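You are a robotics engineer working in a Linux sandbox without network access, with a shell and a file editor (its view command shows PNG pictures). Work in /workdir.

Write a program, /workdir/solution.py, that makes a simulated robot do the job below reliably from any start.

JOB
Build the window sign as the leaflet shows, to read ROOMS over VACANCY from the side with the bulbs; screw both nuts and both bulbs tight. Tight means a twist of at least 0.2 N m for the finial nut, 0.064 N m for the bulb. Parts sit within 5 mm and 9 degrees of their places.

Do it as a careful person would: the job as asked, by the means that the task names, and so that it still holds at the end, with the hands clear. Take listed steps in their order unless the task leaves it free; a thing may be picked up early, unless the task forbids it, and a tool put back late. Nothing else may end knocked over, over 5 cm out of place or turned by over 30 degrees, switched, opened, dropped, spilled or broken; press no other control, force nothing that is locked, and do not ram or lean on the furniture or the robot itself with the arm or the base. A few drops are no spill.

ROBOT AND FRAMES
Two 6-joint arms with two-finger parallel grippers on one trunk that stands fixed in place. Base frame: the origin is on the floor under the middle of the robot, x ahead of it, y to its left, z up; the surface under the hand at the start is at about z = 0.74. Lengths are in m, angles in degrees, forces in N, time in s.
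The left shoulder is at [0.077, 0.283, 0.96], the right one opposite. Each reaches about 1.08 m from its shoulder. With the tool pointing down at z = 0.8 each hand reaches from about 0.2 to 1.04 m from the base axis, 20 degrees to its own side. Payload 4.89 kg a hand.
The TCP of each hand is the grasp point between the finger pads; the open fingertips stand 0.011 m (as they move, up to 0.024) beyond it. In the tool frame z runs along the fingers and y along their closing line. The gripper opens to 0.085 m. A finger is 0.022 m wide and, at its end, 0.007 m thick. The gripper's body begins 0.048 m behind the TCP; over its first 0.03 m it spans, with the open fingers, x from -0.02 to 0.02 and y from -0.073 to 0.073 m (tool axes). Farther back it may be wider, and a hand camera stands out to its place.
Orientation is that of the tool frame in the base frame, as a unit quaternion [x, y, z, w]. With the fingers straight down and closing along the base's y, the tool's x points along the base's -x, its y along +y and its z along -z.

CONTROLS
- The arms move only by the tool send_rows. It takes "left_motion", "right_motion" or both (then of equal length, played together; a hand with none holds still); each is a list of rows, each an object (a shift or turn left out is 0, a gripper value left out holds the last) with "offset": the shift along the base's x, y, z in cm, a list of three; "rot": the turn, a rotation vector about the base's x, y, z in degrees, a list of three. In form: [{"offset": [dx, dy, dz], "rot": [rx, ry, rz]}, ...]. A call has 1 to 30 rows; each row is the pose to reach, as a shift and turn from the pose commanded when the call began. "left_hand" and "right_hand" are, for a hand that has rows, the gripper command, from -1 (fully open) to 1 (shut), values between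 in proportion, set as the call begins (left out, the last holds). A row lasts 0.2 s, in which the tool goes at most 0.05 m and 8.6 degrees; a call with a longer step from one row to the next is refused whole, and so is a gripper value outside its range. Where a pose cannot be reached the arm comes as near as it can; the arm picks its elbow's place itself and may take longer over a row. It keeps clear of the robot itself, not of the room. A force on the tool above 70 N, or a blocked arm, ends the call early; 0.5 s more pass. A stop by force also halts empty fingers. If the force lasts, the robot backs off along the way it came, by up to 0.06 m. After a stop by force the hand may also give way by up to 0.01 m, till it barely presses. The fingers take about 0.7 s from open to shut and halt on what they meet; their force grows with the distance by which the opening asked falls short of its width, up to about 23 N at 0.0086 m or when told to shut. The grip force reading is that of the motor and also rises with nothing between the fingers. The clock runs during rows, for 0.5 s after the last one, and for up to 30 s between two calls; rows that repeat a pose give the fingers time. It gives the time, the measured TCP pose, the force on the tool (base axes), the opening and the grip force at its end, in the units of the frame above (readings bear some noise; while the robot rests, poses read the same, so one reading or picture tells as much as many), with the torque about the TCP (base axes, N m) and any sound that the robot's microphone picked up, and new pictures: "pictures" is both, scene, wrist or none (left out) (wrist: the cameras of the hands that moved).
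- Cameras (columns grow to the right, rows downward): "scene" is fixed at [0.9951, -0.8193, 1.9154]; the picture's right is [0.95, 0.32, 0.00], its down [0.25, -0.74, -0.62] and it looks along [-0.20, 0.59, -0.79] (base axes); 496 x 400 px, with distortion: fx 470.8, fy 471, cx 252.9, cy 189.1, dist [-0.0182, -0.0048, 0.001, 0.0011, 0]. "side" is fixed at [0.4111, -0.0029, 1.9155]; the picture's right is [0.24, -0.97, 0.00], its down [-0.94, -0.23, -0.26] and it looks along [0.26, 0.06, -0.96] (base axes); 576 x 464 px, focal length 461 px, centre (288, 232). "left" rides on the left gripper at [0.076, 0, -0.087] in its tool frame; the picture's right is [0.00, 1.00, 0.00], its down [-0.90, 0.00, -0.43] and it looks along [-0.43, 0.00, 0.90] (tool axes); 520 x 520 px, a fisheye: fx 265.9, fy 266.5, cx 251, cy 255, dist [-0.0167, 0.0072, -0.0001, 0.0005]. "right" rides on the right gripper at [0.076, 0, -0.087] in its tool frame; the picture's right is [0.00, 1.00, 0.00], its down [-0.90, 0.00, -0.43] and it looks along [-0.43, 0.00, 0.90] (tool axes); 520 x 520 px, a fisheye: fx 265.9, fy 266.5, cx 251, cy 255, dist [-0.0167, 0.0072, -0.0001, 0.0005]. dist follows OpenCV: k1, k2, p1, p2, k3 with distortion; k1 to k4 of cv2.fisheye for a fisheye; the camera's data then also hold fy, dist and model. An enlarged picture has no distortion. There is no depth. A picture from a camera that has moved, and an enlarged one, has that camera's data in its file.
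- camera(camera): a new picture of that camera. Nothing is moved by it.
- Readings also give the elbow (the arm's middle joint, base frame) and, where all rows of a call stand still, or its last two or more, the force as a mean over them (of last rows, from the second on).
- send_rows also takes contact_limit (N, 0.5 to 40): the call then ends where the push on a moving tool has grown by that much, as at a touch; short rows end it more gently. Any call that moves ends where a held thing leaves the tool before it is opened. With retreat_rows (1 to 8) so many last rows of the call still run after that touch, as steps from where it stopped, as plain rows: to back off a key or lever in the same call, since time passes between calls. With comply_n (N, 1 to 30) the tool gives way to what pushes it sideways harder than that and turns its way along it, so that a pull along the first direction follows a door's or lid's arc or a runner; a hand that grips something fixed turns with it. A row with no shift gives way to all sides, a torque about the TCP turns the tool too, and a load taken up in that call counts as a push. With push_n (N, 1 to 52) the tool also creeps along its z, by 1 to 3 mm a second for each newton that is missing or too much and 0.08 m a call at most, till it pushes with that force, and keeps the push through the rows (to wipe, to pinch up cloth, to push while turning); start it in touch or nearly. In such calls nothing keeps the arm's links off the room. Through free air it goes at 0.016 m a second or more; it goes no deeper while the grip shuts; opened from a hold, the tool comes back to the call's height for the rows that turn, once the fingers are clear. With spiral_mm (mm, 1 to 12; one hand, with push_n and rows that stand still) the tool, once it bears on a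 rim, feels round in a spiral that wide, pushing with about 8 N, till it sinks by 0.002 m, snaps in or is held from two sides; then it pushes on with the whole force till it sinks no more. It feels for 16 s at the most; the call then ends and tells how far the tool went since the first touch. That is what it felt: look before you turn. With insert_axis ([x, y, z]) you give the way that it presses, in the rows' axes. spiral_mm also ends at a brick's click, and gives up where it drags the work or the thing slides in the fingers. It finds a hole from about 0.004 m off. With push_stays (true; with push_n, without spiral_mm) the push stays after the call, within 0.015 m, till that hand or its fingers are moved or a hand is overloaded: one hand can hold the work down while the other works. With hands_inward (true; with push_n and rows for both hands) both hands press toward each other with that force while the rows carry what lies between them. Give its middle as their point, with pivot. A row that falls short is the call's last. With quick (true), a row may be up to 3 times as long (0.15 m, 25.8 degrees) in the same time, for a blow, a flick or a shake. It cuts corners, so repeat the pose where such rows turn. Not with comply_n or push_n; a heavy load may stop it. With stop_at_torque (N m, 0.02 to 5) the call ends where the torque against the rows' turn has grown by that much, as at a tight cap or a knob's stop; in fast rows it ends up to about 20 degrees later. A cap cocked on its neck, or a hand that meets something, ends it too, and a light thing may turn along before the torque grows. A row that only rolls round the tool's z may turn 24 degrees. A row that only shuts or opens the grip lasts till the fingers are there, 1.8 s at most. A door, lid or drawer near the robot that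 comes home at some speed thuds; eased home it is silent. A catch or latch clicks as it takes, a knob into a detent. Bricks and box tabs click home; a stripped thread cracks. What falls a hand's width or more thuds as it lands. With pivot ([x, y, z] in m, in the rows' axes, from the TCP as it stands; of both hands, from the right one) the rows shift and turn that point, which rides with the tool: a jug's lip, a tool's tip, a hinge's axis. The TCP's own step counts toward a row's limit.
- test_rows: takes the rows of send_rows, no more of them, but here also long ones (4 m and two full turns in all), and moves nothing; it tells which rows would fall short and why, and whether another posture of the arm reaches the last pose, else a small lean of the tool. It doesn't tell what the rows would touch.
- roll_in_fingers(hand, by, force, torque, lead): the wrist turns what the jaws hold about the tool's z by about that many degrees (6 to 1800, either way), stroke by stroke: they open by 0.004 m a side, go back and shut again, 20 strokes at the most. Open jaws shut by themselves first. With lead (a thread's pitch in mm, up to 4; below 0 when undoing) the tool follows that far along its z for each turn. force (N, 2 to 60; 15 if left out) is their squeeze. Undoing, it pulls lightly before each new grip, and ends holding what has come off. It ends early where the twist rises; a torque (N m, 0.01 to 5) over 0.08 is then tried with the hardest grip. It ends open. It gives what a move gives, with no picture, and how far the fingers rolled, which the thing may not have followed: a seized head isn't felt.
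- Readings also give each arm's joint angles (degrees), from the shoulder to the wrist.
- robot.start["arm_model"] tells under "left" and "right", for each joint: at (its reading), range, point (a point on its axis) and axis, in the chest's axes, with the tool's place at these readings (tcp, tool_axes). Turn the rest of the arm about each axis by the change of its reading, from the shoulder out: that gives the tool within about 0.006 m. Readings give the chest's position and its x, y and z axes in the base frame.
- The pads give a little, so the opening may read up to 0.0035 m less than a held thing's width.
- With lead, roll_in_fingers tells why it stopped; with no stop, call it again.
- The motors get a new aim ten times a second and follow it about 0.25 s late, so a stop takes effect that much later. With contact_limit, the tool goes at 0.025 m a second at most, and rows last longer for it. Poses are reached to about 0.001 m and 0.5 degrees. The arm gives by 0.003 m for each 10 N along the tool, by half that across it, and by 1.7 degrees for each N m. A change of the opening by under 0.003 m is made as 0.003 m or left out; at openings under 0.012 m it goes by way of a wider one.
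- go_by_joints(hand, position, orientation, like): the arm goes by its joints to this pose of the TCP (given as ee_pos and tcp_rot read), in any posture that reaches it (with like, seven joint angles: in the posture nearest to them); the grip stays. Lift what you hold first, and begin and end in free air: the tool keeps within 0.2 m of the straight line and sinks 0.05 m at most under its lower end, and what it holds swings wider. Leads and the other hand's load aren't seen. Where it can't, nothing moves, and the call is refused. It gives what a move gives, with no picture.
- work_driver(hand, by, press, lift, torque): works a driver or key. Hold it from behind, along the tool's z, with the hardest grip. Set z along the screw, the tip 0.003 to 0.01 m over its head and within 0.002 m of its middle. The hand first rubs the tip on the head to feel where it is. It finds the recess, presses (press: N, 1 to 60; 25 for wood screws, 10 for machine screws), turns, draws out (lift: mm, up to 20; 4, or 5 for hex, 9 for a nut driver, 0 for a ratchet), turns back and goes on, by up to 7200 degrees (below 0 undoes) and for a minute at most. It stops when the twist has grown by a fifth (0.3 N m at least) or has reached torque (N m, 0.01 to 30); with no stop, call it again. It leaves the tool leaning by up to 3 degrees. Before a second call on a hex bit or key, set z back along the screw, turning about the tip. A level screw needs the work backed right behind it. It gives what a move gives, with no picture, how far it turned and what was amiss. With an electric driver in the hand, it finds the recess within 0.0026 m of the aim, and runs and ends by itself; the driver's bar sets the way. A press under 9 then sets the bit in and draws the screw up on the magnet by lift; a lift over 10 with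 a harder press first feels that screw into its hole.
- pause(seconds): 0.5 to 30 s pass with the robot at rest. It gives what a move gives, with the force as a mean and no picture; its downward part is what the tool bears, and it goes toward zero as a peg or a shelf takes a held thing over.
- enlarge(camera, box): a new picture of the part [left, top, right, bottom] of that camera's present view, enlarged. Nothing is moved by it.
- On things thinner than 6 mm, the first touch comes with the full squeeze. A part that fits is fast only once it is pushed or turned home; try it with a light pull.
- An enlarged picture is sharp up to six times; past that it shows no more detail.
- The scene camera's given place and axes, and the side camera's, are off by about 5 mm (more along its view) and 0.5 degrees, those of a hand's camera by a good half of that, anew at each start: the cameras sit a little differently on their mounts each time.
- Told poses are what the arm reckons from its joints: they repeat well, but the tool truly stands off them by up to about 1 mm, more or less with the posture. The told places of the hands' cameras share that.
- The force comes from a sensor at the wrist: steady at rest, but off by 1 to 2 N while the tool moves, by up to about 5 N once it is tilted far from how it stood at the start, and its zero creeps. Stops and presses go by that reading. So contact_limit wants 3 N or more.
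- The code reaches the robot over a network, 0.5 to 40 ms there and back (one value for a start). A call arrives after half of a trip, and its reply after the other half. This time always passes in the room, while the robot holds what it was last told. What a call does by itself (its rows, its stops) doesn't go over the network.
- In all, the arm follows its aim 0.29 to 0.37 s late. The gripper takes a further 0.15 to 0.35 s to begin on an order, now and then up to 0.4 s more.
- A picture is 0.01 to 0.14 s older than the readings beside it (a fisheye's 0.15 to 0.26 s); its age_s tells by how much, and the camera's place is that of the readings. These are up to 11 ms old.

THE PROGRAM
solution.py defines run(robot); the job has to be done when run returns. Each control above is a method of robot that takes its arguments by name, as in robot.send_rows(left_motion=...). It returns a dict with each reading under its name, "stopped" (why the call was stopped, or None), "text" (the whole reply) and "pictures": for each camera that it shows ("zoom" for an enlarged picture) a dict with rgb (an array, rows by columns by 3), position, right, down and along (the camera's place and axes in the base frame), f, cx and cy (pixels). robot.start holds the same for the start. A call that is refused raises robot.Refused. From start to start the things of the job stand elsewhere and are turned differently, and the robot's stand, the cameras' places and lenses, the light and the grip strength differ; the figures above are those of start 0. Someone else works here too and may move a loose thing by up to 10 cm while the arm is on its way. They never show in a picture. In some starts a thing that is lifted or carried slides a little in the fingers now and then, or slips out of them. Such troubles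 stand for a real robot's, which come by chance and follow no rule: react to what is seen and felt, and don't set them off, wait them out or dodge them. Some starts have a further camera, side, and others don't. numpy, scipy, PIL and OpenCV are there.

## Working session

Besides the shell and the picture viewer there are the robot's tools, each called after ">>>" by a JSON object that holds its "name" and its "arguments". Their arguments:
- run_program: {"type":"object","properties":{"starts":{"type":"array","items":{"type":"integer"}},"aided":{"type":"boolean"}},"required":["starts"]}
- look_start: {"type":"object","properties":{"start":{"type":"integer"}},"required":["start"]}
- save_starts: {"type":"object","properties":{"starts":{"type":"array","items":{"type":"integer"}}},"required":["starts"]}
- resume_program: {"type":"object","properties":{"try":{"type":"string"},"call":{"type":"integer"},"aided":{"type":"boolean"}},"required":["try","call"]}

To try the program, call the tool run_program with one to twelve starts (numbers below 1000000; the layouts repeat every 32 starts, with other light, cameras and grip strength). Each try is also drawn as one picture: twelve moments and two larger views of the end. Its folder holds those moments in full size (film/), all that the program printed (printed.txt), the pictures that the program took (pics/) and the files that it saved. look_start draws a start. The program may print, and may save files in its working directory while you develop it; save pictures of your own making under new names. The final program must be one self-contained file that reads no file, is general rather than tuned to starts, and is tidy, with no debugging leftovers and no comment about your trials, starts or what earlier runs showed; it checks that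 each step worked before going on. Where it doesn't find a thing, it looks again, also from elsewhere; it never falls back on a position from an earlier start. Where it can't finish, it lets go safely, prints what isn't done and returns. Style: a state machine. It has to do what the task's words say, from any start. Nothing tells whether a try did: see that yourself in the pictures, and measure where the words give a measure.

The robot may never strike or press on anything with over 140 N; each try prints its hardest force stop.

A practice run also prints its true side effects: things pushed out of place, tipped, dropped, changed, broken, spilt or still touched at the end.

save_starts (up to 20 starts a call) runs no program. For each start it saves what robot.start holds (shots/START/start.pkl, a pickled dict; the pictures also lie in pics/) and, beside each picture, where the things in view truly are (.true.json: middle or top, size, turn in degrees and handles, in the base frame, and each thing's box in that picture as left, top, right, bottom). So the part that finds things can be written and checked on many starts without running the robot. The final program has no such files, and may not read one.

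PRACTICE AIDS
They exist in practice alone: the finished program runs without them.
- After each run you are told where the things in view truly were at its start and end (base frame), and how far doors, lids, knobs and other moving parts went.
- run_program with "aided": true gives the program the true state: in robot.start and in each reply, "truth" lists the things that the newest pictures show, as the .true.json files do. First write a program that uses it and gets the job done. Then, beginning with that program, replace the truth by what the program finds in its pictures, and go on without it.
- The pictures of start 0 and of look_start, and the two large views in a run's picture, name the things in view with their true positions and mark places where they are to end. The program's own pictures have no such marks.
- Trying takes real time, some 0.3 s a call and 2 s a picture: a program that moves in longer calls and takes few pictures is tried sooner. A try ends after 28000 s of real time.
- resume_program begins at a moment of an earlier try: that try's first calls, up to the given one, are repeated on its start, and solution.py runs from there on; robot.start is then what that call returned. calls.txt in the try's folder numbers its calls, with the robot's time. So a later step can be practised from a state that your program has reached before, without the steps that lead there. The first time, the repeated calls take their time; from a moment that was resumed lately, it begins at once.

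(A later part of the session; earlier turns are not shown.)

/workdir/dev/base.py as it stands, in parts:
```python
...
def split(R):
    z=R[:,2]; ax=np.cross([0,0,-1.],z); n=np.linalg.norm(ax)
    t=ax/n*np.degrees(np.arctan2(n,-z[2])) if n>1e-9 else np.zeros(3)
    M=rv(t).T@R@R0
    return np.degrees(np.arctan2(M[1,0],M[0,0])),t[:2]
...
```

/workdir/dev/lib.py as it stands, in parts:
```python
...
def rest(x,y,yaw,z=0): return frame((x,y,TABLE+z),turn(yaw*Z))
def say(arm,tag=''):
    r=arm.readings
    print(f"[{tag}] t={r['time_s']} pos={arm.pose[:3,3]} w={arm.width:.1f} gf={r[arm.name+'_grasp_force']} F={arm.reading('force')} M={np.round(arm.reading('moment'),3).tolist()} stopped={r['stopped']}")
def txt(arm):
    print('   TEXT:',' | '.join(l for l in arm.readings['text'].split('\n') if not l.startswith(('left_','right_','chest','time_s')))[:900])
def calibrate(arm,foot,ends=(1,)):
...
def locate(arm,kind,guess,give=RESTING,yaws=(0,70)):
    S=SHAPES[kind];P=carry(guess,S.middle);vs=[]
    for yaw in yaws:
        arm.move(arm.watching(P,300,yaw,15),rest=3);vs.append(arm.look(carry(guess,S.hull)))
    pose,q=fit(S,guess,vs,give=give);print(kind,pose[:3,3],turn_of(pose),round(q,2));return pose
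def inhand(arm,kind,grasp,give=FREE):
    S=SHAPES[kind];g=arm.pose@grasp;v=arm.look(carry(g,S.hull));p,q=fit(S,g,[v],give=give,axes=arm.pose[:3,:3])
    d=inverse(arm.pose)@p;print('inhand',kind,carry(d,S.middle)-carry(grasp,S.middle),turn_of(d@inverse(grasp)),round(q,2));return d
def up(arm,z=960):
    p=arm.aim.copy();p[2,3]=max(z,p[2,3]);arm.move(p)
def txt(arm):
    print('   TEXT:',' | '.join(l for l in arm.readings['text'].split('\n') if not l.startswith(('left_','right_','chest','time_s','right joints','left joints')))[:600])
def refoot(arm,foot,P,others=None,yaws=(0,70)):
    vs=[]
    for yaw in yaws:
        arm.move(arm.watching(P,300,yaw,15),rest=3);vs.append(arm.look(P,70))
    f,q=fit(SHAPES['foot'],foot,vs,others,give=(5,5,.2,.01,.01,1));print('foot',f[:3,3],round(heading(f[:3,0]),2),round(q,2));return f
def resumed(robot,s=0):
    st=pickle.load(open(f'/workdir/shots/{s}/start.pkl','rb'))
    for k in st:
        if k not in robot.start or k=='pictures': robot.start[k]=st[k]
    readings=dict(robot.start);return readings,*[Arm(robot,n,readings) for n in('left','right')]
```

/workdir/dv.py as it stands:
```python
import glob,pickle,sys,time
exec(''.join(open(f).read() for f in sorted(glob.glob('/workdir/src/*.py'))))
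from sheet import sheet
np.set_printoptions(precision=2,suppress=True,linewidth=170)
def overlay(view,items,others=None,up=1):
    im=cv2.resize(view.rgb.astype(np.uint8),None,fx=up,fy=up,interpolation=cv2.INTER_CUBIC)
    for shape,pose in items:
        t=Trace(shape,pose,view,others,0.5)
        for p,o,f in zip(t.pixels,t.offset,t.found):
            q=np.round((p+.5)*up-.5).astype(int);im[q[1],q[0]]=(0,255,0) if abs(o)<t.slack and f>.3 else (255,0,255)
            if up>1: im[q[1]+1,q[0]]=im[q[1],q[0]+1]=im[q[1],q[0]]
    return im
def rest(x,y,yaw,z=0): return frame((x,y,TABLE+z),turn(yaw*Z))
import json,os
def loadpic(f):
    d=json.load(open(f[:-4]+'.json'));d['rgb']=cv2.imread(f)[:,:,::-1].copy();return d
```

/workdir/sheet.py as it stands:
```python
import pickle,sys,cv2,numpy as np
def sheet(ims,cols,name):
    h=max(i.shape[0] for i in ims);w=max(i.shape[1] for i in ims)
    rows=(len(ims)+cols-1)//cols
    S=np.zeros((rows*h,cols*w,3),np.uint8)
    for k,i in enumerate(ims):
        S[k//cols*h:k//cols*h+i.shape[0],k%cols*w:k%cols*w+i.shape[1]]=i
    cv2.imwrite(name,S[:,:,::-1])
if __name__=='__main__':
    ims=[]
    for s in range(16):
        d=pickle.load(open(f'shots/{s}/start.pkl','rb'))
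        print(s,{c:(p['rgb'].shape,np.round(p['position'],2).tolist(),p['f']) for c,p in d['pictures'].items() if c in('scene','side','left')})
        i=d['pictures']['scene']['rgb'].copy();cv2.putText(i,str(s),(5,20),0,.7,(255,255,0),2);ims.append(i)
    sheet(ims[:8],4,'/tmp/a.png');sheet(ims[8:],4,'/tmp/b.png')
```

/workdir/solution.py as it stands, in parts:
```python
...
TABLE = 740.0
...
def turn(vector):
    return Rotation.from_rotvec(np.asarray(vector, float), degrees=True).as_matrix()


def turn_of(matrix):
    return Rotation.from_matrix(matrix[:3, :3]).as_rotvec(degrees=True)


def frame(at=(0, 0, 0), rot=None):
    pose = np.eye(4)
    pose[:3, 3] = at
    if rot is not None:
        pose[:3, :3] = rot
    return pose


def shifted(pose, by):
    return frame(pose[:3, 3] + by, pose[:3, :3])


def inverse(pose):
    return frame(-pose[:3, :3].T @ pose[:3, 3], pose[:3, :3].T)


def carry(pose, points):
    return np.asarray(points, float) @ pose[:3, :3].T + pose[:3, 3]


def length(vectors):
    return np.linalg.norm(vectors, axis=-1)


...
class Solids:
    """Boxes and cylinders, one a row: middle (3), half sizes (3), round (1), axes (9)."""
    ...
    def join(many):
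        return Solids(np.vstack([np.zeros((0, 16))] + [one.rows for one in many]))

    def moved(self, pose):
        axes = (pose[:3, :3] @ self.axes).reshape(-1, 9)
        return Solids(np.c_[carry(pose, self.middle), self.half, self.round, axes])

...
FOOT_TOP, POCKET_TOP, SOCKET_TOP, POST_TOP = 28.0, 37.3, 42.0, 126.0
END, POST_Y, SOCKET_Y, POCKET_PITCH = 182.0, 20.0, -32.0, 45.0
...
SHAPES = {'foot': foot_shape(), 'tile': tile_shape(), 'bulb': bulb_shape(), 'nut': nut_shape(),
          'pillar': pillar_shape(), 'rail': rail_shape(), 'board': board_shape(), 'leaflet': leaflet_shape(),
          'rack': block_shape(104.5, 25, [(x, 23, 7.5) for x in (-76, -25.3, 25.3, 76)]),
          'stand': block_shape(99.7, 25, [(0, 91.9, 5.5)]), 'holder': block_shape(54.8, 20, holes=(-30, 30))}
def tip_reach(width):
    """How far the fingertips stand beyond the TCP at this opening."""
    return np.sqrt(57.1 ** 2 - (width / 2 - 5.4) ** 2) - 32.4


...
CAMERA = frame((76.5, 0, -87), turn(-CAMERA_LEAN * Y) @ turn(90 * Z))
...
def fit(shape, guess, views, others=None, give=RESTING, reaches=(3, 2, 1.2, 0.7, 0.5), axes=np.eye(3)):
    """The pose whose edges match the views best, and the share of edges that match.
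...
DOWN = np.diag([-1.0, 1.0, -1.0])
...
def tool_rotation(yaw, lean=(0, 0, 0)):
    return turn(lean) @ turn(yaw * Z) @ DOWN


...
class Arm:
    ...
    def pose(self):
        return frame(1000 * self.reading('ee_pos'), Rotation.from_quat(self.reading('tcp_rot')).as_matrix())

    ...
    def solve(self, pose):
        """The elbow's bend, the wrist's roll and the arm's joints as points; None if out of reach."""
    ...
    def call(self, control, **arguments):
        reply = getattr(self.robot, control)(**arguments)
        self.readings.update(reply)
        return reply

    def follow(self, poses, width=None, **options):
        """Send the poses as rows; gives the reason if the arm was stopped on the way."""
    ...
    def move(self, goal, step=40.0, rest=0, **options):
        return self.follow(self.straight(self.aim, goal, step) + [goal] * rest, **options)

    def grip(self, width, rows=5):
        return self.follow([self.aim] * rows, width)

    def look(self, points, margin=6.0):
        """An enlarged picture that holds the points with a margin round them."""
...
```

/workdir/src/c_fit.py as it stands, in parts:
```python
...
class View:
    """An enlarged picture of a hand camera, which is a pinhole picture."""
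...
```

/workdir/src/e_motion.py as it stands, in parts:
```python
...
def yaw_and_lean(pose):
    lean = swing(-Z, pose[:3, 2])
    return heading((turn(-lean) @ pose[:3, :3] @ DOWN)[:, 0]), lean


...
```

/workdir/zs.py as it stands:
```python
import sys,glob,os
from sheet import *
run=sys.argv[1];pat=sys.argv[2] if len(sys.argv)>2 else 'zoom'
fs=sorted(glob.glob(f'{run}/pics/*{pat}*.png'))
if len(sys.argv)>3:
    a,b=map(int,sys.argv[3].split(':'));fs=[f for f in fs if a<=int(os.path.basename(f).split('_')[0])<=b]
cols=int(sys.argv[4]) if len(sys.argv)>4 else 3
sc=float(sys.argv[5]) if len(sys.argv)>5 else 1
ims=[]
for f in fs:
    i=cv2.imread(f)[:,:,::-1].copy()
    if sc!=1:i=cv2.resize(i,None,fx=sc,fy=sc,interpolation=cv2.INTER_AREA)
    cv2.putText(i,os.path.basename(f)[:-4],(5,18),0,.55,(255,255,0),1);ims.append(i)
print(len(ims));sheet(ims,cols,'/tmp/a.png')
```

>>> {"name": "resume_program", "arguments": {"try": "010_start0", "call": 39}}

```text
start 0: the program ran to its end; ended at 237 s after 42 calls; force stops 0; side effects: none; picture: runs/011_start0/film.png
truly, at the start (base frame, m): sign foot middle [0.77, 0.009, 0.803], turned -91.0 degrees; letter v tile middle [0.889, 0.152, 0.772], turned -180.0 degrees; letter a tile middle [0.652, 0.193, 0.772], turned -178.0 degrees; letter c tile middle [0.547, 0.409, 0.772], turned -43.0 degrees; letter a tile middle [0.898, 0.071, 0.772], turned 47.0 degrees; letter n tile middle [0.694, 0.534, 0.772], turned 112.0 degrees; letter c tile middle [0.691, 0.332, 0.772], turned 15.0 degrees; letter y tile middle [0.893, 0.348, 0.772], turned 38.0 degrees; top rail middle [0.531, -0.043, 0.75], turned -86.0 degrees; rooms board middle [0.846, -0.365, 0.786], turned -71.0 degrees; pillar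 middle [0.892, 0.019, 0.773], turned -93.0 degrees; pillar middle [0.676, 0.075, 0.773], turned -4.0 degrees; finial nut middle [0.873, -0.076, 0.754], turned 146.0 degrees; bulb middle [0.637, -0.055, 0.752], turned 144.0 degrees; finial nut middle [0.929, -0.144, 0.754], turned 90.0 degrees; bulb middle [0.648, -0.243, 0.752], turned -174.0 degrees
truly, at the end (base frame, m): sign foot middle [0.77, 0.009, 0.803], turned -92.0 degrees; letter v tile middle [0.889, 0.152, 0.772], turned -180.0 degrees; letter a tile middle [0.652, 0.193, 0.772], turned -178.0 degrees; letter c tile middle [0.547, 0.409, 0.772], turned -43.0 degrees; letter a tile middle [0.898, 0.071, 0.772], turned 47.0 degrees; letter n tile middle [0.694, 0.534, 0.772], turned 112.0 degrees; letter c tile middle [0.691, 0.332, 0.772], turned 15.0 degrees; letter y tile middle [0.893, 0.348, 0.772], turned 38.0 degrees; top rail middle [0.531, -0.043, 0.75], turned -86.0 degrees; rooms board middle [0.846, -0.365, 0.786], turned -71.0 degrees; pillar middle [0.892, 0.019, 0.773], turned -93.0 degrees; pillar middle [0.676, 0.075, 0.773], turned -4.0 degrees; finial nut middle [0.873, -0.076, 0.754], turned 146.0 degrees; bulb middle [0.637, -0.055, 0.752], turned 144.0 degrees; finial nut middle [0.929, -0.144, 0.754], turned 90.0 degrees; bulb middle [0.733, -0.172, 0.794], turned -160.0 degrees
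ped=None
   TEXT: fingers rolled: 90.0 | strokes: 2
yaw (np.float64(-45.79518205257973), array([ 0., -0.,  0.]))
[rolled] t=120.9 pos=[ 732.6 -172.4  823.7] w=37.5 gf=0.1 F=[-0.3  0.8  0.6] M=[-0.1, -0.02, -0.01] stopped=None
   TEXT: fingers rolled: 90.0 | strokes: 2
yaw (np.float64(-46.050984017056074), array([ 0.06, -0.15,  0.  ]))
  bulb [-0.43 -0.03 -7.09] 0.88
[rolled] t=132.4 pos=[ 733.3 -172.8  823.4] w=36.4 gf=0.0 F=[-0.1  0.5  0.2] M=[-0.07, -0.01, -0.01] stopped=None
   TEXT: fingers rolled: 90.0 | strokes: 2
yaw (np.float64(-45.90072602025356), array([-0.06,  0.15,  0.  ]))
[rolled] t=144.1 pos=[ 733.3 -172.6  822.9] w=37.5 gf=0.1 F=[0.  0.8 0.4] M=[-0.1, 0.01, 0.0] stopped=None
   TEXT: fingers rolled: 90.0 | strokes: 2
yaw (np.float64(-45.900726020253565), array([ 0.04,  0.11, -0.  ]))
  bulb [-0.51 -0.04 -8.59] 0.89
[rolled] t=155.5 pos=[ 732.7 -172.6  822.4] w=36.1 gf=0.0 F=[ 0.1  1.1 -0.2] M=[-0.15, 0.03, 0.0] stopped=None
   TEXT: fingers rolled: 90.0 | strokes: 2
yaw (np.float64(-46.41222916365455), array([ 0.21, -0.09,  0.  ]))
[rolled] t=166.9 pos=[ 732.6 -172.2  823. ] w=37.5 gf=0.1 F=[-0.4  1.2  0. ] M=[-0.17, -0.03, -0.01] stopped=None
   TEXT: fingers rolled: 90.0 | strokes: 2
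yaw (np.float64(-45.53945326881061), array([ 0.11, -0.04,  0.  ]))
  bulb [-0.64  0.04 -9.81] 0.9
[rolled] t=178.4 pos=[ 732.9 -173.1  822. ] w=36.1 gf=0.0 F=[0.3 0.9 0.1] M=[-0.14, 0.08, 0.0] stopped=None
   TEXT: fingers rolled: 90.0 | strokes: 2
yaw (np.float64(-46.156442812081714), array([ 0.12, -0.3 ,  0.  ]))
[rolled] t=189.8 pos=[ 733.3 -172.6  821.7] w=37.5 gf=0.0 F=[0.  1.  0.5] M=[-0.14, 0.01, -0.03] stopped=None
   TEXT: fingers rolled: 90.0 | strokes: 2
yaw (np.float64(-46.00618772381416), array([-0.21,  0.09,  0.  ]))
  bulb [ -0.7    0.08 -11.09] 0.89
[rolled] t=201.2 pos=[ 733.2 -172.7  821.4] w=36.4 gf=0.0 F=[-0.1  1.1 -0.1] M=[-0.15, 0.0, -0.03] stopped=None
   TEXT: fingers rolled: 90.0 | strokes: 2
yaw (np.float64(-46.050984017056074), array([-0.11,  0.04,  0.  ]))
[rolled] t=220.0 pos=[ 732.8 -172.2  821. ] w=36.4 gf=0.0 F=[0.  0.5 0.6] M=[-0.08, 0.03, -0.03] stopped=the twist at the wrist rose to the torque asked for
   TEXT: fingers rolled: 61.0 | strokes: 3 | stopped: the twist at the wrist rose to the torque asked for
yaw (np.float64(-42.19842450047665), array([ 0.19,  0.17, -0.  ]))
  bulb [ -0.63   0.04 -12.06] 0.88
bulb [ 732.84 -172.81  768.85] [-0.21  0.23 -0.  ] 0.82
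[ -0.86   0.19 -13.15]
foot [769.89   8.26 740.  ] -91.55 0.65
```

```bash
cd /workdir && cut -c1-200 runs/011_start0/printed.txt | head -12; python zs.py runs/011_start0 zoom 0:1000 6 0.5
```

```text
[top] t=78.2 pos=[ 732.8 -172.7  825.3] w=40.3 gf=0.1 F=[0.2 0.6 0.6] M=[-0.09, 0.04, -0.02] stopped=None
[rolled] t=86.1 pos=[ 733.1 -172.4  824.8] w=37.2 gf=0.0 F=[-0.3  1.5  0.4] M=[-0.22, -0.05, -0.01] stopped=None
   TEXT: fingers rolled: 90.0 | strokes: 2
yaw (np.float64(-45.6450813055802), array([-0.42,  0.18,  0.  ]))
[rolled] t=97.5 pos=[ 733.  -172.3  824.4] w=37.5 gf=0.1 F=[-0.2  0.8 -0.3] M=[-0.12, -0.03, -0.02] stopped=None
   TEXT: fingers rolled: 90.0 | strokes: 2
yaw (np.float64(-46.412229163654544), array([ 0.36, -0.03,  0.  ]))
  bulb [-0.45 -0.03 -6.04] 0.88
[rolled] t=109.2 pos=[ 732.8 -172.3  823.8] w=37.2 gf=0.0 F=[-0.3  0.6  0. ] M=[-0.08, -0.04, -0.03] stopped=None
   TEXT: fingers rolled: 90.0 | strokes: 2
yaw (np.float64(-45.79518205257973), array([ 0., -0.,  0.]))
[rolled] t=120.9 pos=[ 732.6 -172.4  823.7] w=37.5 gf=0.1 F=[-0.3  0.8  0.6] M=[-0.1, -0.02, -0.01] stopped=None
10
```

View /tmp/a.png

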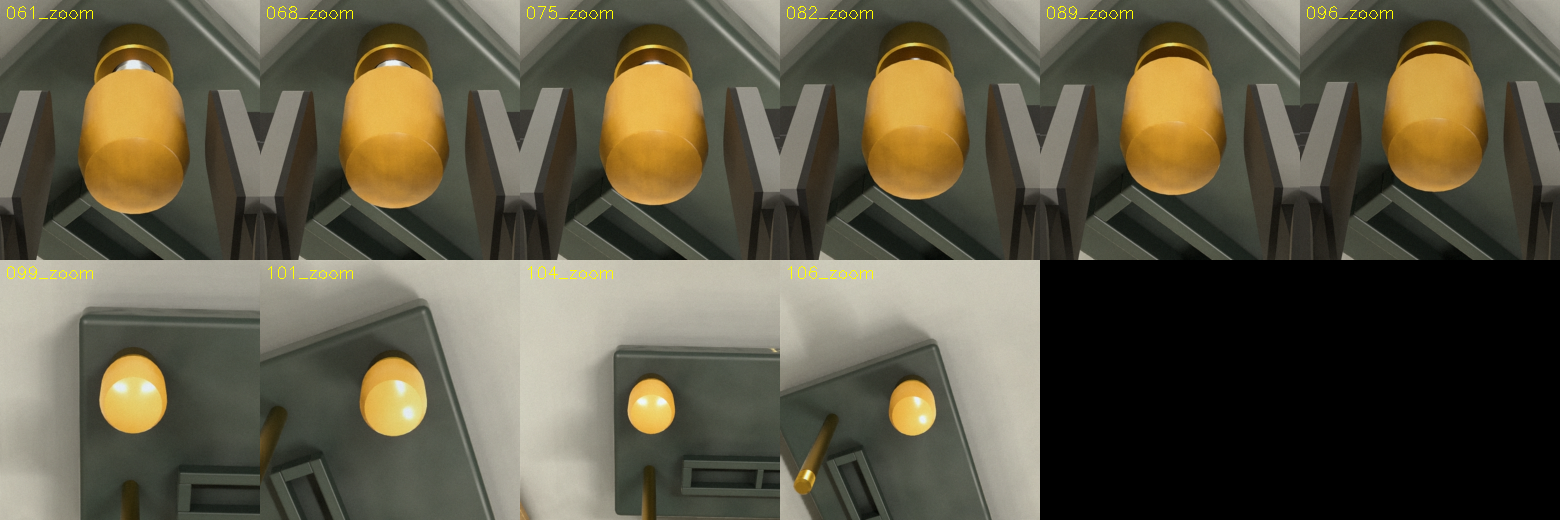

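```bash
cd /workdir && tail -2 runs/011_start0/calls.txt
cat >> dev/lib.py <<'E'
def settle(arm,goal,tol=.12,n=6):
    for k in range(n):
        arm.move(goal,rest=3);e=turn_of(arm.pose@inverse(goal));d=arm.pose[:3,3]-goal[:3,3]
        if abs(e[2])<tol and length(d[:2])<.3:break
        arm.move(shifted(goal,4*Z)@frame(rot=turn(1.5*Z)))
    print('  settle',k,d,e)
def transfer(arm,kind,guess,grasp_of,opening,foot,seat,entry,P,others=None,give=(3,.2,3,.3,3,.3),tol=1):
    S=SHAPES[kind];b=locate(arm,kind,guess);pick=grasp_of(b)
    if arm.solve(pick) is None or abs(arm.solve(pick)[1])>120: pick=pick@frame(rot=turn(180*Z))
    grasp=inverse(pick)@b
    arm.move(shifted(pick,150*Z),width=opening);arm.move(shifted(pick,30*Z));arm.move(pick,rest=2,contact_limit=8);say(arm,'at')
    arm.grip(0);say(arm,'shut');grasp=inverse(arm.pose)@b
    arm.move(shifted(pick,200*Z),rest=2);say(arm,'lifted')
    grasp=inhand(arm,kind,grasp,give=give)
    goal=foot@seat@inverse(grasp)
    if kind in('nut','pillar'):
        goal=frame(rot=tool_rotation(90*(kind=='pillar')*0+90));goal[:3,3]=(foot@seat)[:3,3]-goal[:3,:3]@grasp[:3,3]
        if kind=='pillar':
            goal=frame(rot=tool_rotation(90*arm.side));goal[:3,3]=(foot@seat)[:3,3]-goal[:3,:3]@grasp[:3,3]
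    print('  ik',arm.solve(goal)[:2])
    arm.move(shifted(goal,np.array([0,0,max(entry+40,980-goal[2,3])])));arm.move(shifted(goal,(entry+8)*Z),rest=3)
    g2=inhand(arm,kind,grasp,give=give)
    v=arm.look(carry(foot,P),60)
    f2,q=fit(SHAPES['foot'],foot,[v],Solids.join([S.solids.moved(arm.pose@g2)]+(others or [])),give=(1,1,.1,.01,.01,.05));print('  foot',f2[:3,3]-foot[:3,3],round(q,2))
    settle(arm,shifted(goal,(entry+3)*Z),tol)
    arm.move(shifted(goal,-3*Z),step=3,contact_limit=5);say(arm,'in');print('  short of seat',(arm.pose@g2)[:3,3]-(foot@seat)[:3,3])
    arm.call('pause',seconds=.6);say(arm,'paused');arm.look(carry(foot,P),60)
    return g2
def leave(arm,opening):
    arm.grip(opening);txt(arm);up(arm,990)
E
cat > dev/e8.py <<'E'
def run(robot):
    readings,L,R=resumed(robot)
    R.mount=shifted(CAMERA,(2.5,.8,.7));R.mount[:3,:3]=turn((-.05,.04,.24))@CAMERA[:3,:3]
    R.move(frame((400,-560,1100),DOWN))
    foot=calibrate(L,rest(770,9,-91.5),(-1,))
    top=lambda depth,h,w,yaw=0:(lambda b:b@frame((0,0,h-depth+tip_reach(w)),turn(yaw*Z)@DOWN))
    done=[]
    for (x,y,yaw),k,depth in (((889,152,-180),-3,12),((652,193,-178),-2,26),((691,332,15),-1,26)):
        seat=frame((45*k,POST_Y,FOOT_TOP))
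        transfer(L,'tile',rest(x,y,yaw),top(depth,64,12),30,foot,seat,9.3,(45*k,POST_Y,37),done)
        leave(L,26);t=locate(L,'tile',foot@seat,give=(2,2,4,2,2,2));print('  final',(inverse(foot)@t)[:3,3]);done.append(SHAPES['tile'].solids.moved(t))
    seat=frame((-END,POST_Y,FOOT_TOP))
    transfer(L,'pillar',rest(676,75,0),top(24,66,21,0),40,foot,seat,98,(-END,POST_Y,110),done)
    leave(L,32);t=locate(L,'pillar',foot@seat,give=(2,2,4,2,2,2));print('  final',(inverse(foot)@t)[:3,3])
    refoot(L,foot,carry(foot,(-END,0,30)))
    L.move(frame((400,560,1100),DOWN))
    foot=refoot(R,foot,carry(foot,(END,0,30)))
    seat=frame((END,POST_Y,FOOT_TOP))
    transfer(R,'pillar',rest(892,19,0),top(24,66,21,90),40,foot,seat,98,(END,POST_Y,110),done)
    leave(R,32)
    foot=refoot(R,foot,carry(foot,(END,0,30)))
    seat=frame((0,POST_Y,FOOT_TOP+66))
    transfer(R,'rail',rest(531,-43,-86),top(16,20,32,0),50,foot,seat,32,(0,POST_Y,90),done,tol=.12)
    leave(R,44)
    foot=refoot(R,foot,carry(foot,(END,0,30)))
E
cat src/*.py dev/lib.py dev/e8.py > solution.py
```

```text
80 236.7 s send_rows
81 236.8 s enlarge
```

>>> {"name": "resume_program", "arguments": {"try": "011_start0", "call": 80}}

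```text
start 0: the program ran to its end; ended at 558 s after 211 calls; force stops 0; side effects: none; picture: runs/012_start0/film.png
truly, at the start (base frame, m): sign foot middle [0.77, 0.009, 0.803], turned -91.0 degrees; letter v tile middle [0.889, 0.152, 0.772], turned -180.0 degrees; letter a tile middle [0.652, 0.193, 0.772], turned -178.0 degrees; letter c tile middle [0.547, 0.409, 0.772], turned -43.0 degrees; letter a tile middle [0.898, 0.071, 0.772], turned 47.0 degrees; letter n tile middle [0.694, 0.534, 0.772], turned 112.0 degrees; letter c tile middle [0.691, 0.332, 0.772], turned 15.0 degrees; letter y tile middle [0.893, 0.348, 0.772], turned 38.0 degrees; top rail middle [0.531, -0.043, 0.75], turned -86.0 degrees; rooms board middle [0.846, -0.365, 0.786], turned -71.0 degrees; pillar middle [0.892, 0.019, 0.773], turned -93.0 degrees; pillar middle [0.676, 0.075, 0.773], turned -4.0 degrees; finial nut middle [0.873, -0.076, 0.754], turned 146.0 degrees; bulb middle [0.637, -0.055, 0.752], turned 144.0 degrees; finial nut middle [0.929, -0.144, 0.754], turned 90.0 degrees; bulb middle [0.648, -0.243, 0.752], turned -174.0 degrees
truly, at the end (base frame, m): sign foot middle [0.77, 0.009, 0.803], turned -92.0 degrees; letter v tile middle [0.793, 0.143, 0.8], turned -92.0 degrees; letter a tile middle [0.792, 0.098, 0.8], turned -92.0 degrees; letter c tile middle [0.547, 0.409, 0.772], turned -43.0 degrees; letter a tile middle [0.898, 0.071, 0.772], turned 47.0 degrees; letter n tile middle [0.694, 0.534, 0.772], turned 112.0 degrees; letter c tile middle [0.791, 0.053, 0.8], turned -91.0 degrees; letter y tile middle [0.893, 0.348, 0.772], turned 38.0 degrees; top rail middle [0.79, 0.008, 0.876], turned -93.0 degrees;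 rooms board middle [0.846, -0.365, 0.786], turned -71.0 degrees; pillar middle [0.892, 0.019, 0.773], turned -93.0 degrees; pillar middle [0.796, 0.19, 0.801], turned 80.0 degrees; finial nut middle [0.873, -0.076, 0.754], turned 146.0 degrees; bulb middle [0.637, -0.055, 0.752], turned 144.0 degrees; finial nut middle [0.929, -0.144, 0.754], turned 90.0 degrees; bulb middle [0.733, -0.172, 0.794], turned -160.0 degrees
ol changed by as much as was asked; the commanded pose now lies on the row's line, as far along as the tool got
  short of seat [ 0.74 -1.89 96.98]
[paused] t=435.6 pos=[796.9 189.  932.7] w=19.9 gf=23.0 F=[-0.4 -0.8  0.1] M=[0.1, -0.07, 0.01] stopped=None
   TEXT: 
pillar [796.24 189.7  768.41] [ -0.04  -0.09 -91.61] 0.78
  final [-182.01   20.51   28.45]
foot [770.48   8.03 740.04] -91.66 0.62
foot [769.79   8.21 740.01] -91.59 0.67
pillar [891.64  18.44 740.  ] [0.   0.   0.08] 0.84
[at] t=471.5 pos=[875.2  -1.5 890.5] w=40.3 gf=0.0 F=[-0.4  1.5  0. ] M=[-0.2, -0.05, -0.02] stopped=None
[shut] t=473.8 pos=[875.2  -1.5 890.8] w=0.0 gf=17.4 F=[-0.1  0.9  0. ] M=[-0.12, -0.01, -0.02] stopped=None
[lifted] t=474.6 pos=[874.3  -1.  898.5] w=0.0 gf=16.7 F=[-0.3  1.3  0. ] M=[-0.18, -0.04, -0.03] stopped=None
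inhand pillar [-0.22 -0.16 -1.62] [ 0.32  0.86 -0.01] 0.57
  ik (np.float64(71.56415437396628), np.float64(-98.60254836674184))
inhand pillar [-1.06 -0.    0.23] [-0.01 -1.53 -0.  ] 0.1
  foot [ 0.44 -0.04 -0.  ] 0.65
  settle 3 [ 0.15  0.18 -0.25] [ 0.16  0.   -0.16]
[in] t=496.9 pos=[ 763.7 -177.7  914.5] w=0.0 gf=16.9 F=[-0.2  0.2  0.9] M=[-0.03, -0.02, -0.03] stopped=None
  short of seat [-0.04 -1.3  -3.59]
[paused] t=498.1 pos=[ 763.7 -177.7  914.5] w=0.0 gf=17.2 F=[-0.1  0.6  1. ] M=[-0.07, 0.01, -0.04] stopped=None
   TEXT: 
foot [769.84   8.27 740.05] -91.55 0.71
rail [530.37 -43.25 740.02] [  0.    -0.   -86.28] 0.84
[at] t=523.1 pos=[530.8 -43.  767.1] w=50.1 gf=0.1 F=[-0.4  0.8  0.1] M=[-0.1, -0.05, -0.02] stopped=None
[shut] t=525.2 pos=[530.8 -43.  767.1] w=31.9 gf=23.1 F=[-0.7  0.6  0.2] M=[-0.07, -0.08, -0.01] stopped=None
[lifted] t=527.4 pos=[529.9 -43.4 967.7] w=31.9 gf=22.4 F=[-0.1  0.9 -1.4] M=[-0.13, -0.02, -0.03] stopped=None
inhand rail [0.33 0.51 1.  ] [0.17 0.25 0.01] 0.98
  ik (np.float64(47.27710185969331), np.float64(-112.81630026051597))
inhand rail [-0.53 -0.14  0.31] [-0.05  0.02 -0.05] 0.98
  foot [ 0.14 -0.   -0.  ] 0.86
  settle 5 [0.31 0.09 0.07] [-0.06  0.01 -0.  ]
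[in] t=547.0 pos=[790.4   7.6 893.3] w=31.9 gf=23.0 F=[-0.6  1.2  1. ] M=[-0.15, -0.04, -0.03] stopped=stopped in row 6 (right hand): the force on the tool changed by as much as was asked; the commanded pose now lies on the row's line, as far along as the tool got
  short of seat [ 0.52 -0.62 30.86]
[paused] t=548.1 pos=[790.4   7.6 893.3] w=31.9 gf=22.9 F=[-0.5  1.2  0.3] M=[-0.14, -0.06, -0.05] stopped=None
   TEXT: 
foot [769.97   8.4  740.09] -91.62 0.42
```

```bash
cd /workdir && cut -c1-170 runs/012_start0/printed.txt | head -52; python zs.py runs/012_start0 zoom 0:1000 8 0.38
```

```text
cal [770.62   8.34 739.98] -91.61420737182864 0.8883840386099983 [-0.3  -1.25  1.27]
tile [889.26 150.17 739.96] [ -0.     0.   179.97] 0.9
[at] t=281.8 pos=[889.2 150.5 816.8] w=30.0 gf=0.1 F=[-0.4 -0.2 -0.1] M=[0.01, -0.05, 0.02] stopped=None
[shut] t=283.9 pos=[889.1 150.5 816.8] w=12.0 gf=23.0 F=[-0.4 -0.1  0.4] M=[-0.01, -0.06, 0.01] stopped=None
[lifted] t=286.2 pos=[ 888.8  150.3 1016.8] w=12.0 gf=23.0 F=[ 0.   0.  -0.3] M=[0.0, 0.0, 0.0] stopped=None
inhand tile [-0.11 -0.16  0.03] [-0.29 -0.28 -0.11] 0.97
  ik (np.float64(66.6689323899964), np.float64(99.2537851817521))
inhand tile [ 0.86  0.05 -0.27] [-0.12 -0.12  0.04] 0.97
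  foot [-0.03  0.06  0.01] 0.96
  settle 5 [ 0.12  0.3  -0.14] [ 0.01  0.09 -0.2 ]
[in] t=307.5 pos=[793.8 143.  845. ] w=12.0 gf=22.7 F=[-0.2  0.   0.6] M=[0.01, -0.04, 0.02] stopped=stopped in row 7 (left hand): the force on the tool changed by as muc
  short of seat [-0.25 -0.36  0.44]
[paused] t=308.6 pos=[793.8 143.  845. ] w=12.0 gf=23.1 F=[ 0.1 -0.1  0.6] M=[0.03, 0.01, 0.02] stopped=None
   TEXT: 
tile [794.46 142.15 767.44] [  0.04   0.07 -91.64] 0.75
  final [-134.43   20.07   27.47]
tile [652.06 191.52 740.01] [   0.     0.  -177.8] 0.96
[at] t=331.7 pos=[651.6 190.6 802.5] w=30.0 gf=0.1 F=[-0.2  0.1  0.1] M=[-0.01, -0.04, 0.02] stopped=None
[shut] t=334.0 pos=[652.6 190.9 802.5] w=13.7 gf=22.5 F=[-0.1  0.1  0.3] M=[-0.02, -0.01, 0.0] stopped=None
[lifted] t=336.2 pos=[ 651.9  190.9 1002.2] w=13.7 gf=22.8 F=[-0.3  0.4 -0.4] M=[-0.06, -0.05, 0.0] stopped=None
inhand tile [-0.45 -0.05 -0.44] [ 0.02 -0.8  -0.04] 0.2
  ik (np.float64(63.03013256788024), np.float64(102.22498918129969))
inhand tile [-0.39 -0.1   1.42] [ 0.03  1.82 -0.05] 0.29
  foot [0.27 0.19 0.  ] 0.78
  settle 1 [-0.04 -0.11  0.07] [-0.05 -0.28  0.27]
[in] t=346.3 pos=[793.9  97.9 840.4] w=13.7 gf=22.9 F=[ 0.  -0.5  1.4] M=[0.05, -0.02, 0.02] stopped=stopped in row 3 (left hand): the force on the tool changed by as muc
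  short of seat [ 0.57 -1.01  8.97]
[paused] t=347.4 pos=[793.9  97.9 840.4] w=13.7 gf=23.3 F=[ 0.1 -0.2  0.8] M=[0.03, 0.02, 0.01] stopped=None
   TEXT: 
tile [793.15  97.22 768.47] [  0.01   0.02 -91.67] 0.76
  final [-89.48  20.02  28.49]
tile [691.43 332.33 739.96] [ 0.   -0.   15.21] 0.95
[at] t=370.1 pos=[691.3 331.8 802.5] w=29.7 gf=0.0 F=[-0.3 -0.3  0.4] M=[0.03, -0.05, 0.03] stopped=None
[shut] t=372.4 pos=[691.3 331.8 802.6] w=13.2 gf=22.9 F=[-0.1  0.1  0.5] M=[-0.04, -0.02, 0.02] stopped=None
[lifted] t=374.7 pos=[ 691.   332.  1002.3] w=13.2 gf=23.3 F=[ 0.2 -0.2 -0.4] M=[0.02, 0.02, 0.0] stopped=None
inhand tile [-0.34 -0.4   0.04] [-0.22 -0.4  -0.16] 0.97
  ik (np.float64(56.983678802211465), np.float64(-74.78853102128997))
inhand tile [ 0.65  0.51 -1.04] [0.41 0.98 0.18] 0.62
  foot [ 0.01 -0.    0.  ] 0.71
  settle 1 [0.18 0.15 0.34] [ 0.2  -0.07 -0.06]
[in] t=385.6 pos=[791.5  53.3 839.4] w=13.2 gf=23.2 F=[-0.7  0.3 -0.3] M=[-0.06, 0.03, 0.02] stopped=stopped in row 4 (left hand): the force on the tool changed by as muc
  short of seat [-0.2   1.55  9.79]
[paused] t=386.8 pos=[791.5  53.3 839.4] w=13.2 gf=22.7 F=[-0.2  0.1  0.1] M=[-0.02, 0.04, 0.01] stopped=None
   TEXT: 
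tile [792.37  52.38 767.99] [  0.11  -0.06 -91.14] 0.77
  final [-44.63  20.5   28.  ]
pillar [676.23  74.75 740.04] [ 0.   -0.    0.52] 0.84
[at] t=409.7 pos=[676.8  74.  806.7] w=39.5 gf=0.0 F=[ 0.2 -0.3  0. ] M=[0.03, 0.01, 0.01] stopped=None
[shut] t=412.0 pos=[676.8  74.  806.7] w=19.9 gf=22.8 F=[ 0.2 -0.2  0. ] M=[0.01, 0.02, 0.01] stopped=None
[lifted] t=414.2 pos=[ 676.3   74.  1006.8] w=19.9 gf=22.9 F=[-0.1  0.2 -0.2] M=[-0.02, -0.02, 0.0] stopped=None
inhand pillar [-0.52 -0.17  0.56] [ 0.14 -0.15 -0.  ] 0.44
  ik (np.float64(69.87619339658619), np.float64(97.34907828039442))
57
```

View /tmp/a.png

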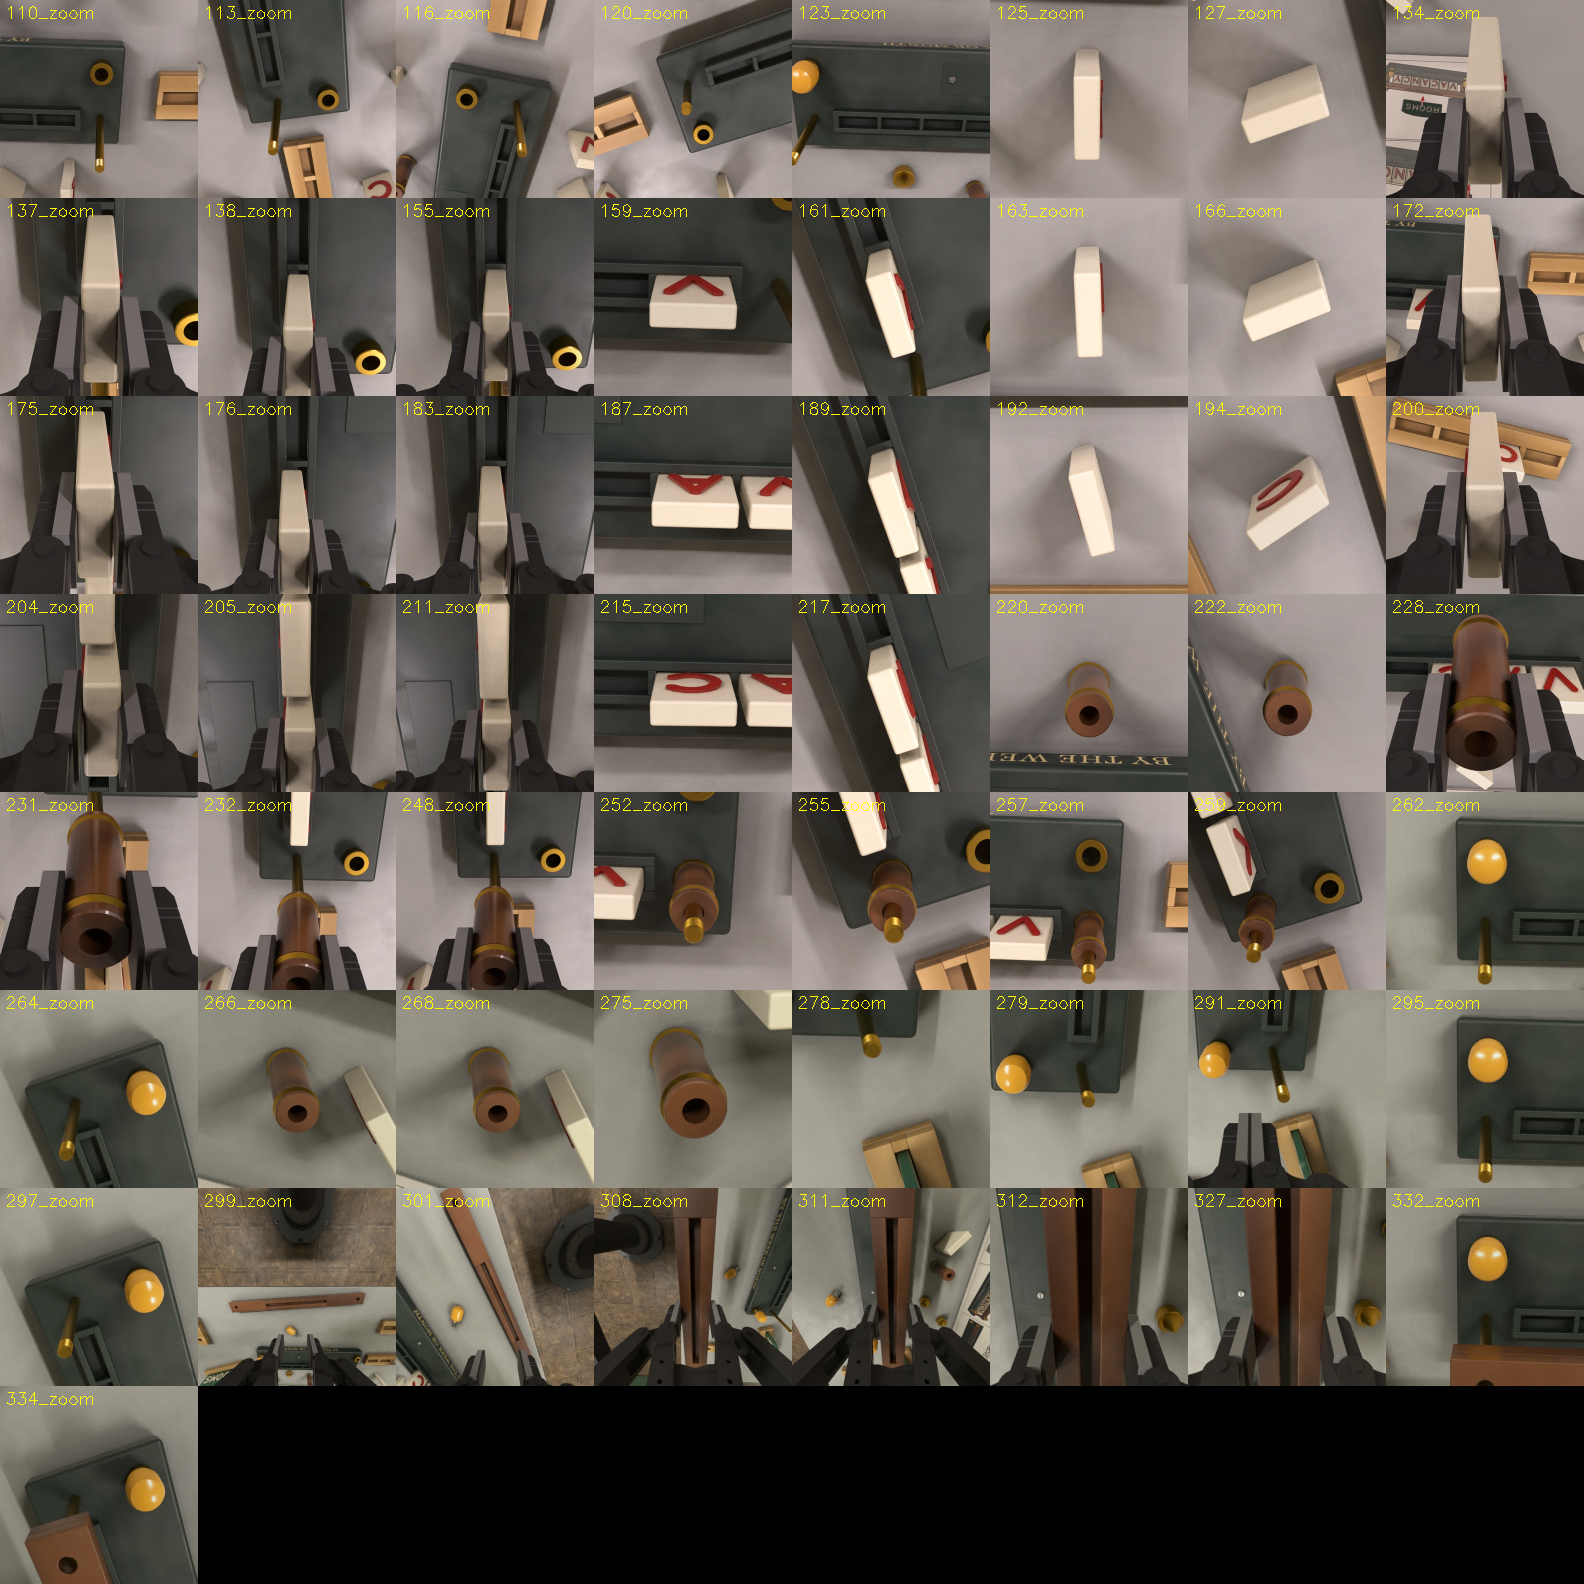

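```bash
cd /workdir && cat > /tmp/t.py <<'E'
exec(open('dv.py').read())
M=shifted(CAMERA,(2.5,.8,.7));M[:3,:3]=turn((-.05,.04,.24))@CAMERA[:3,:3]
ims=[]
for ns,z in (((311,),134),((312,),134),((327,),125),((332,334),126)):
    vs=[View(loadpic(f'runs/012_start0/pics/{n}_zoom.png'),M,32) for n in ns]
    print(ns,[ (v.tool[:3,3],yaw_and_lean(v.tool)) for v in vs])
    p,q=fit(SHAPES['rail'],rest(790,8,-91.6 if len(ns)==1 else -92.5,z),vs,give=(3,3,3,1,1,3));print('  rail',p[:3,3],turn_of(p),q)
    f,q=fit(SHAPES['foot'],rest(769.84,8.27,-91.55),vs,SHAPES['rail'].solids.moved(p));print('  foot',f[:3,3],turn_of(f),q)
    ims+=[overlay(v,[(SHAPES['rail'],p),(SHAPES['foot'],f)]) for v in vs]
sheet(ims[1:],4,'/tmp/a.png')
E
python /tmp/t.py; grep -n "" runs/012_start0/calls.txt | tail -22 | tr '\n' ';'
```

```text
(311,) [(array([789.47,   7.3 , 901.87]), (np.float64(-91.21526601618763), array([-0.21, -0.33,  0.  ])))]
  rail [789.56   7.53 873.66] [  0.1    0.01 -91.19] 0.9775784753363229
  foot [769.89   8.06 740.  ] [ -0.    -0.   -91.56] 0.8654708520179372
(312,) [(array([789.47,   7.3 , 901.87]), (np.float64(-91.21526601618763), array([-0.21, -0.33,  0.  ])))]
  rail [789.62   7.98 874.46] [ -0.34   0.11 -91.09] 0.821256038647343
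  foot [769.97   8.27 740.  ] [  0.    -0.   -91.55] 0.8623853211009174
(327,) [(array([790.07,   7.39, 893.45]), (np.float64(-92.5878075113722), array([-0.19, -0.21,  0.  ])))]
  rail [790.16   7.98 865.91] [ -0.23   0.17 -92.47] 0.8540772532188842
  foot [769.73   8.27 740.  ] [  0.     0.   -91.55] 0.7899159663865546
(332, 334) [(array([ 765.26, -173.59,  974.96]), (np.float64(0.09631303929758234), array([ 0.12, -1.37,  0.  ]))), (array([ 764.92, -171.82,  975.03]), (np.float64(70.13542263189473), array([ 1.29, -0.41,  0.  ])))]
  rail [790.21   7.54 867.35] [  0.57  -0.18 -92.74] 0.9205170217253666
  foot [769.98   8.4  740.04] [ -0.    -0.   -91.62] 0.6032481992302607
270:270 531.3 s enlarge;271:271 532.9 s send_rows;272:272 533.7 s send_rows;273:273 535.2 s send_rows;274:274 536.0 s send_rows;275:275 537.5 s send_rows;276:276 538.4 s send_rows;277:277 539.8 s send_rows;278:278 540.7 s send_rows;279:279 542.1 s send_rows;280:280 543.0 s send_rows;281:281 544.5 s send_rows;282:282 545.3 s send_rows;283:283 547.0 s send_rows;284:284 548.1 s pause;285:285 548.2 s enlarge;286:286 550.2 s send_rows;287:287 551.5 s send_rows;288:288 555.2 s send_rows;289:289 555.2 s enlarge;290:290 558.3 s send_rows;291:291 558.3 s enlarge;
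```

View /tmp/a.png

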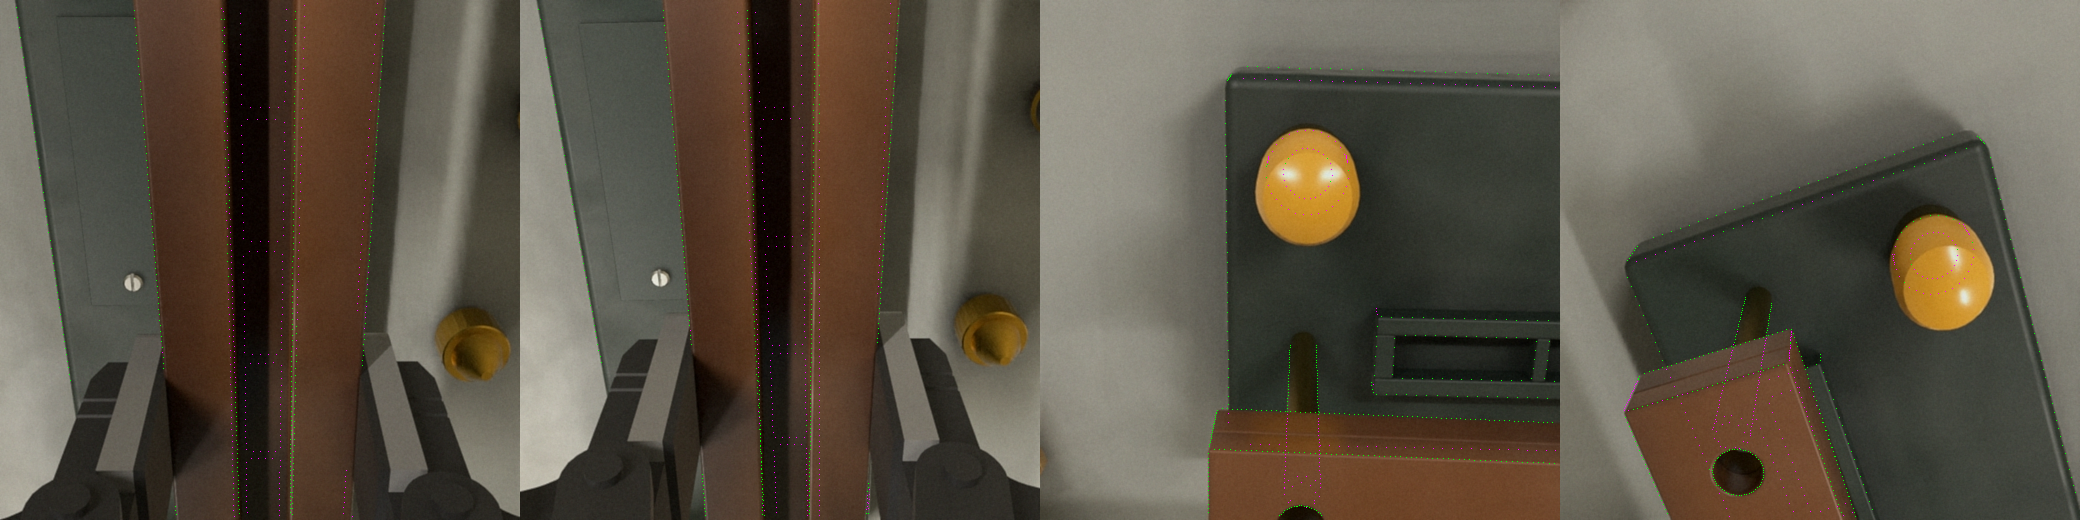

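```bash
cd /workdir && python - <<'E'
import re
L=open('runs/012_start0/calls.txt').read().split('\n')
print([l for l in L if 'pause' in l])
print(';'.join(L[100:125]))
E
cat > dev/e9.py <<'E'
def run(robot):
    readings,L,R=resumed(robot)
    L.mount=shifted(CAMERA,(.2,-1.2,1.0))
    arm=L;S=SHAPES['tile']
    seat=arm.pose;print(yaw_and_lean(seat))
    seat=frame((793.8,143.,845.),tool_rotation(yaw_and_lean(seat)[0]))
    arm.move(shifted(seat,100*Z))
    arm.move(shifted(seat,(-100,100,150)));arm.move(shifted(seat,20*Z))
    for k in range(5): say(arm,'settling');print(yaw_and_lean(arm.pose));arm.call('pause',seconds=.5)
    r=robot.enlarge(camera='left',box=[200,200,300,300]);print(r.keys(),r['text'])
    foot=rest(770.62,8.34,-91.61)
    g=inverse(seat)@foot@frame((-135,POST_Y,FOOT_TOP))
    for off in ((0,0),(1,0),(0,1),(-2,0),(0,-2),(2,2)):
        arm.move(shifted(seat,(off[0],off[1],16)),rest=4);say(arm,f'above {off}')
        arm.follow([arm.aim]*2,push_n=8,spiral_mm=3);say(arm,'spiral');txt(arm)
        arm.move(shifted(arm.aim,25*Z),rest=4)
        v=arm.look(carry(foot,(-135,20,60)),60);p,q=fit(S,v.tool@g,[v],give=(3,.2,3,.3,3,.3),axes=v.tool[:3,:3]);d=inverse(v.tool)@p
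        f2,q2=fit(SHAPES['foot'],foot,[v],S.solids.moved(p),give=(2,2,.1,.01,.01,.3))
        print('   held',carry(d,S.middle)-carry(g,S.middle),turn_of(d@inverse(g)),round(q,2),'foot',carry(f2,(-135,20,0))-carry(foot,(-135,20,0)),round(q2,2))
E
cat src/*.py dev/lib.py dev/e9.py > solution.py
```

```text
['31 60.5 s pause', '122 308.6 s pause', '148 347.4 s pause', '174 386.8 s pause', '209 435.6 s pause', '249 498.1 s pause', '284 548.1 s pause']
101 281.8 s send_rows;102 283.9 s send_rows;103 286.2 s send_rows;104 286.2 s enlarge;105 289.3 s send_rows;106 291.2 s send_rows;107 291.2 s enlarge;108 291.3 s enlarge;109 292.8 s send_rows;110 293.7 s send_rows;111 295.1 s send_rows;112 296.0 s send_rows;113 297.4 s send_rows;114 298.3 s send_rows;115 299.8 s send_rows;116 300.6 s send_rows;117 302.1 s send_rows;118 303.0 s send_rows;119 304.4 s send_rows;120 305.3 s send_rows;121 307.5 s send_rows;122 308.6 s pause;123 308.6 s enlarge;124 310.9 s send_rows;125 312.4 s send_rows
```

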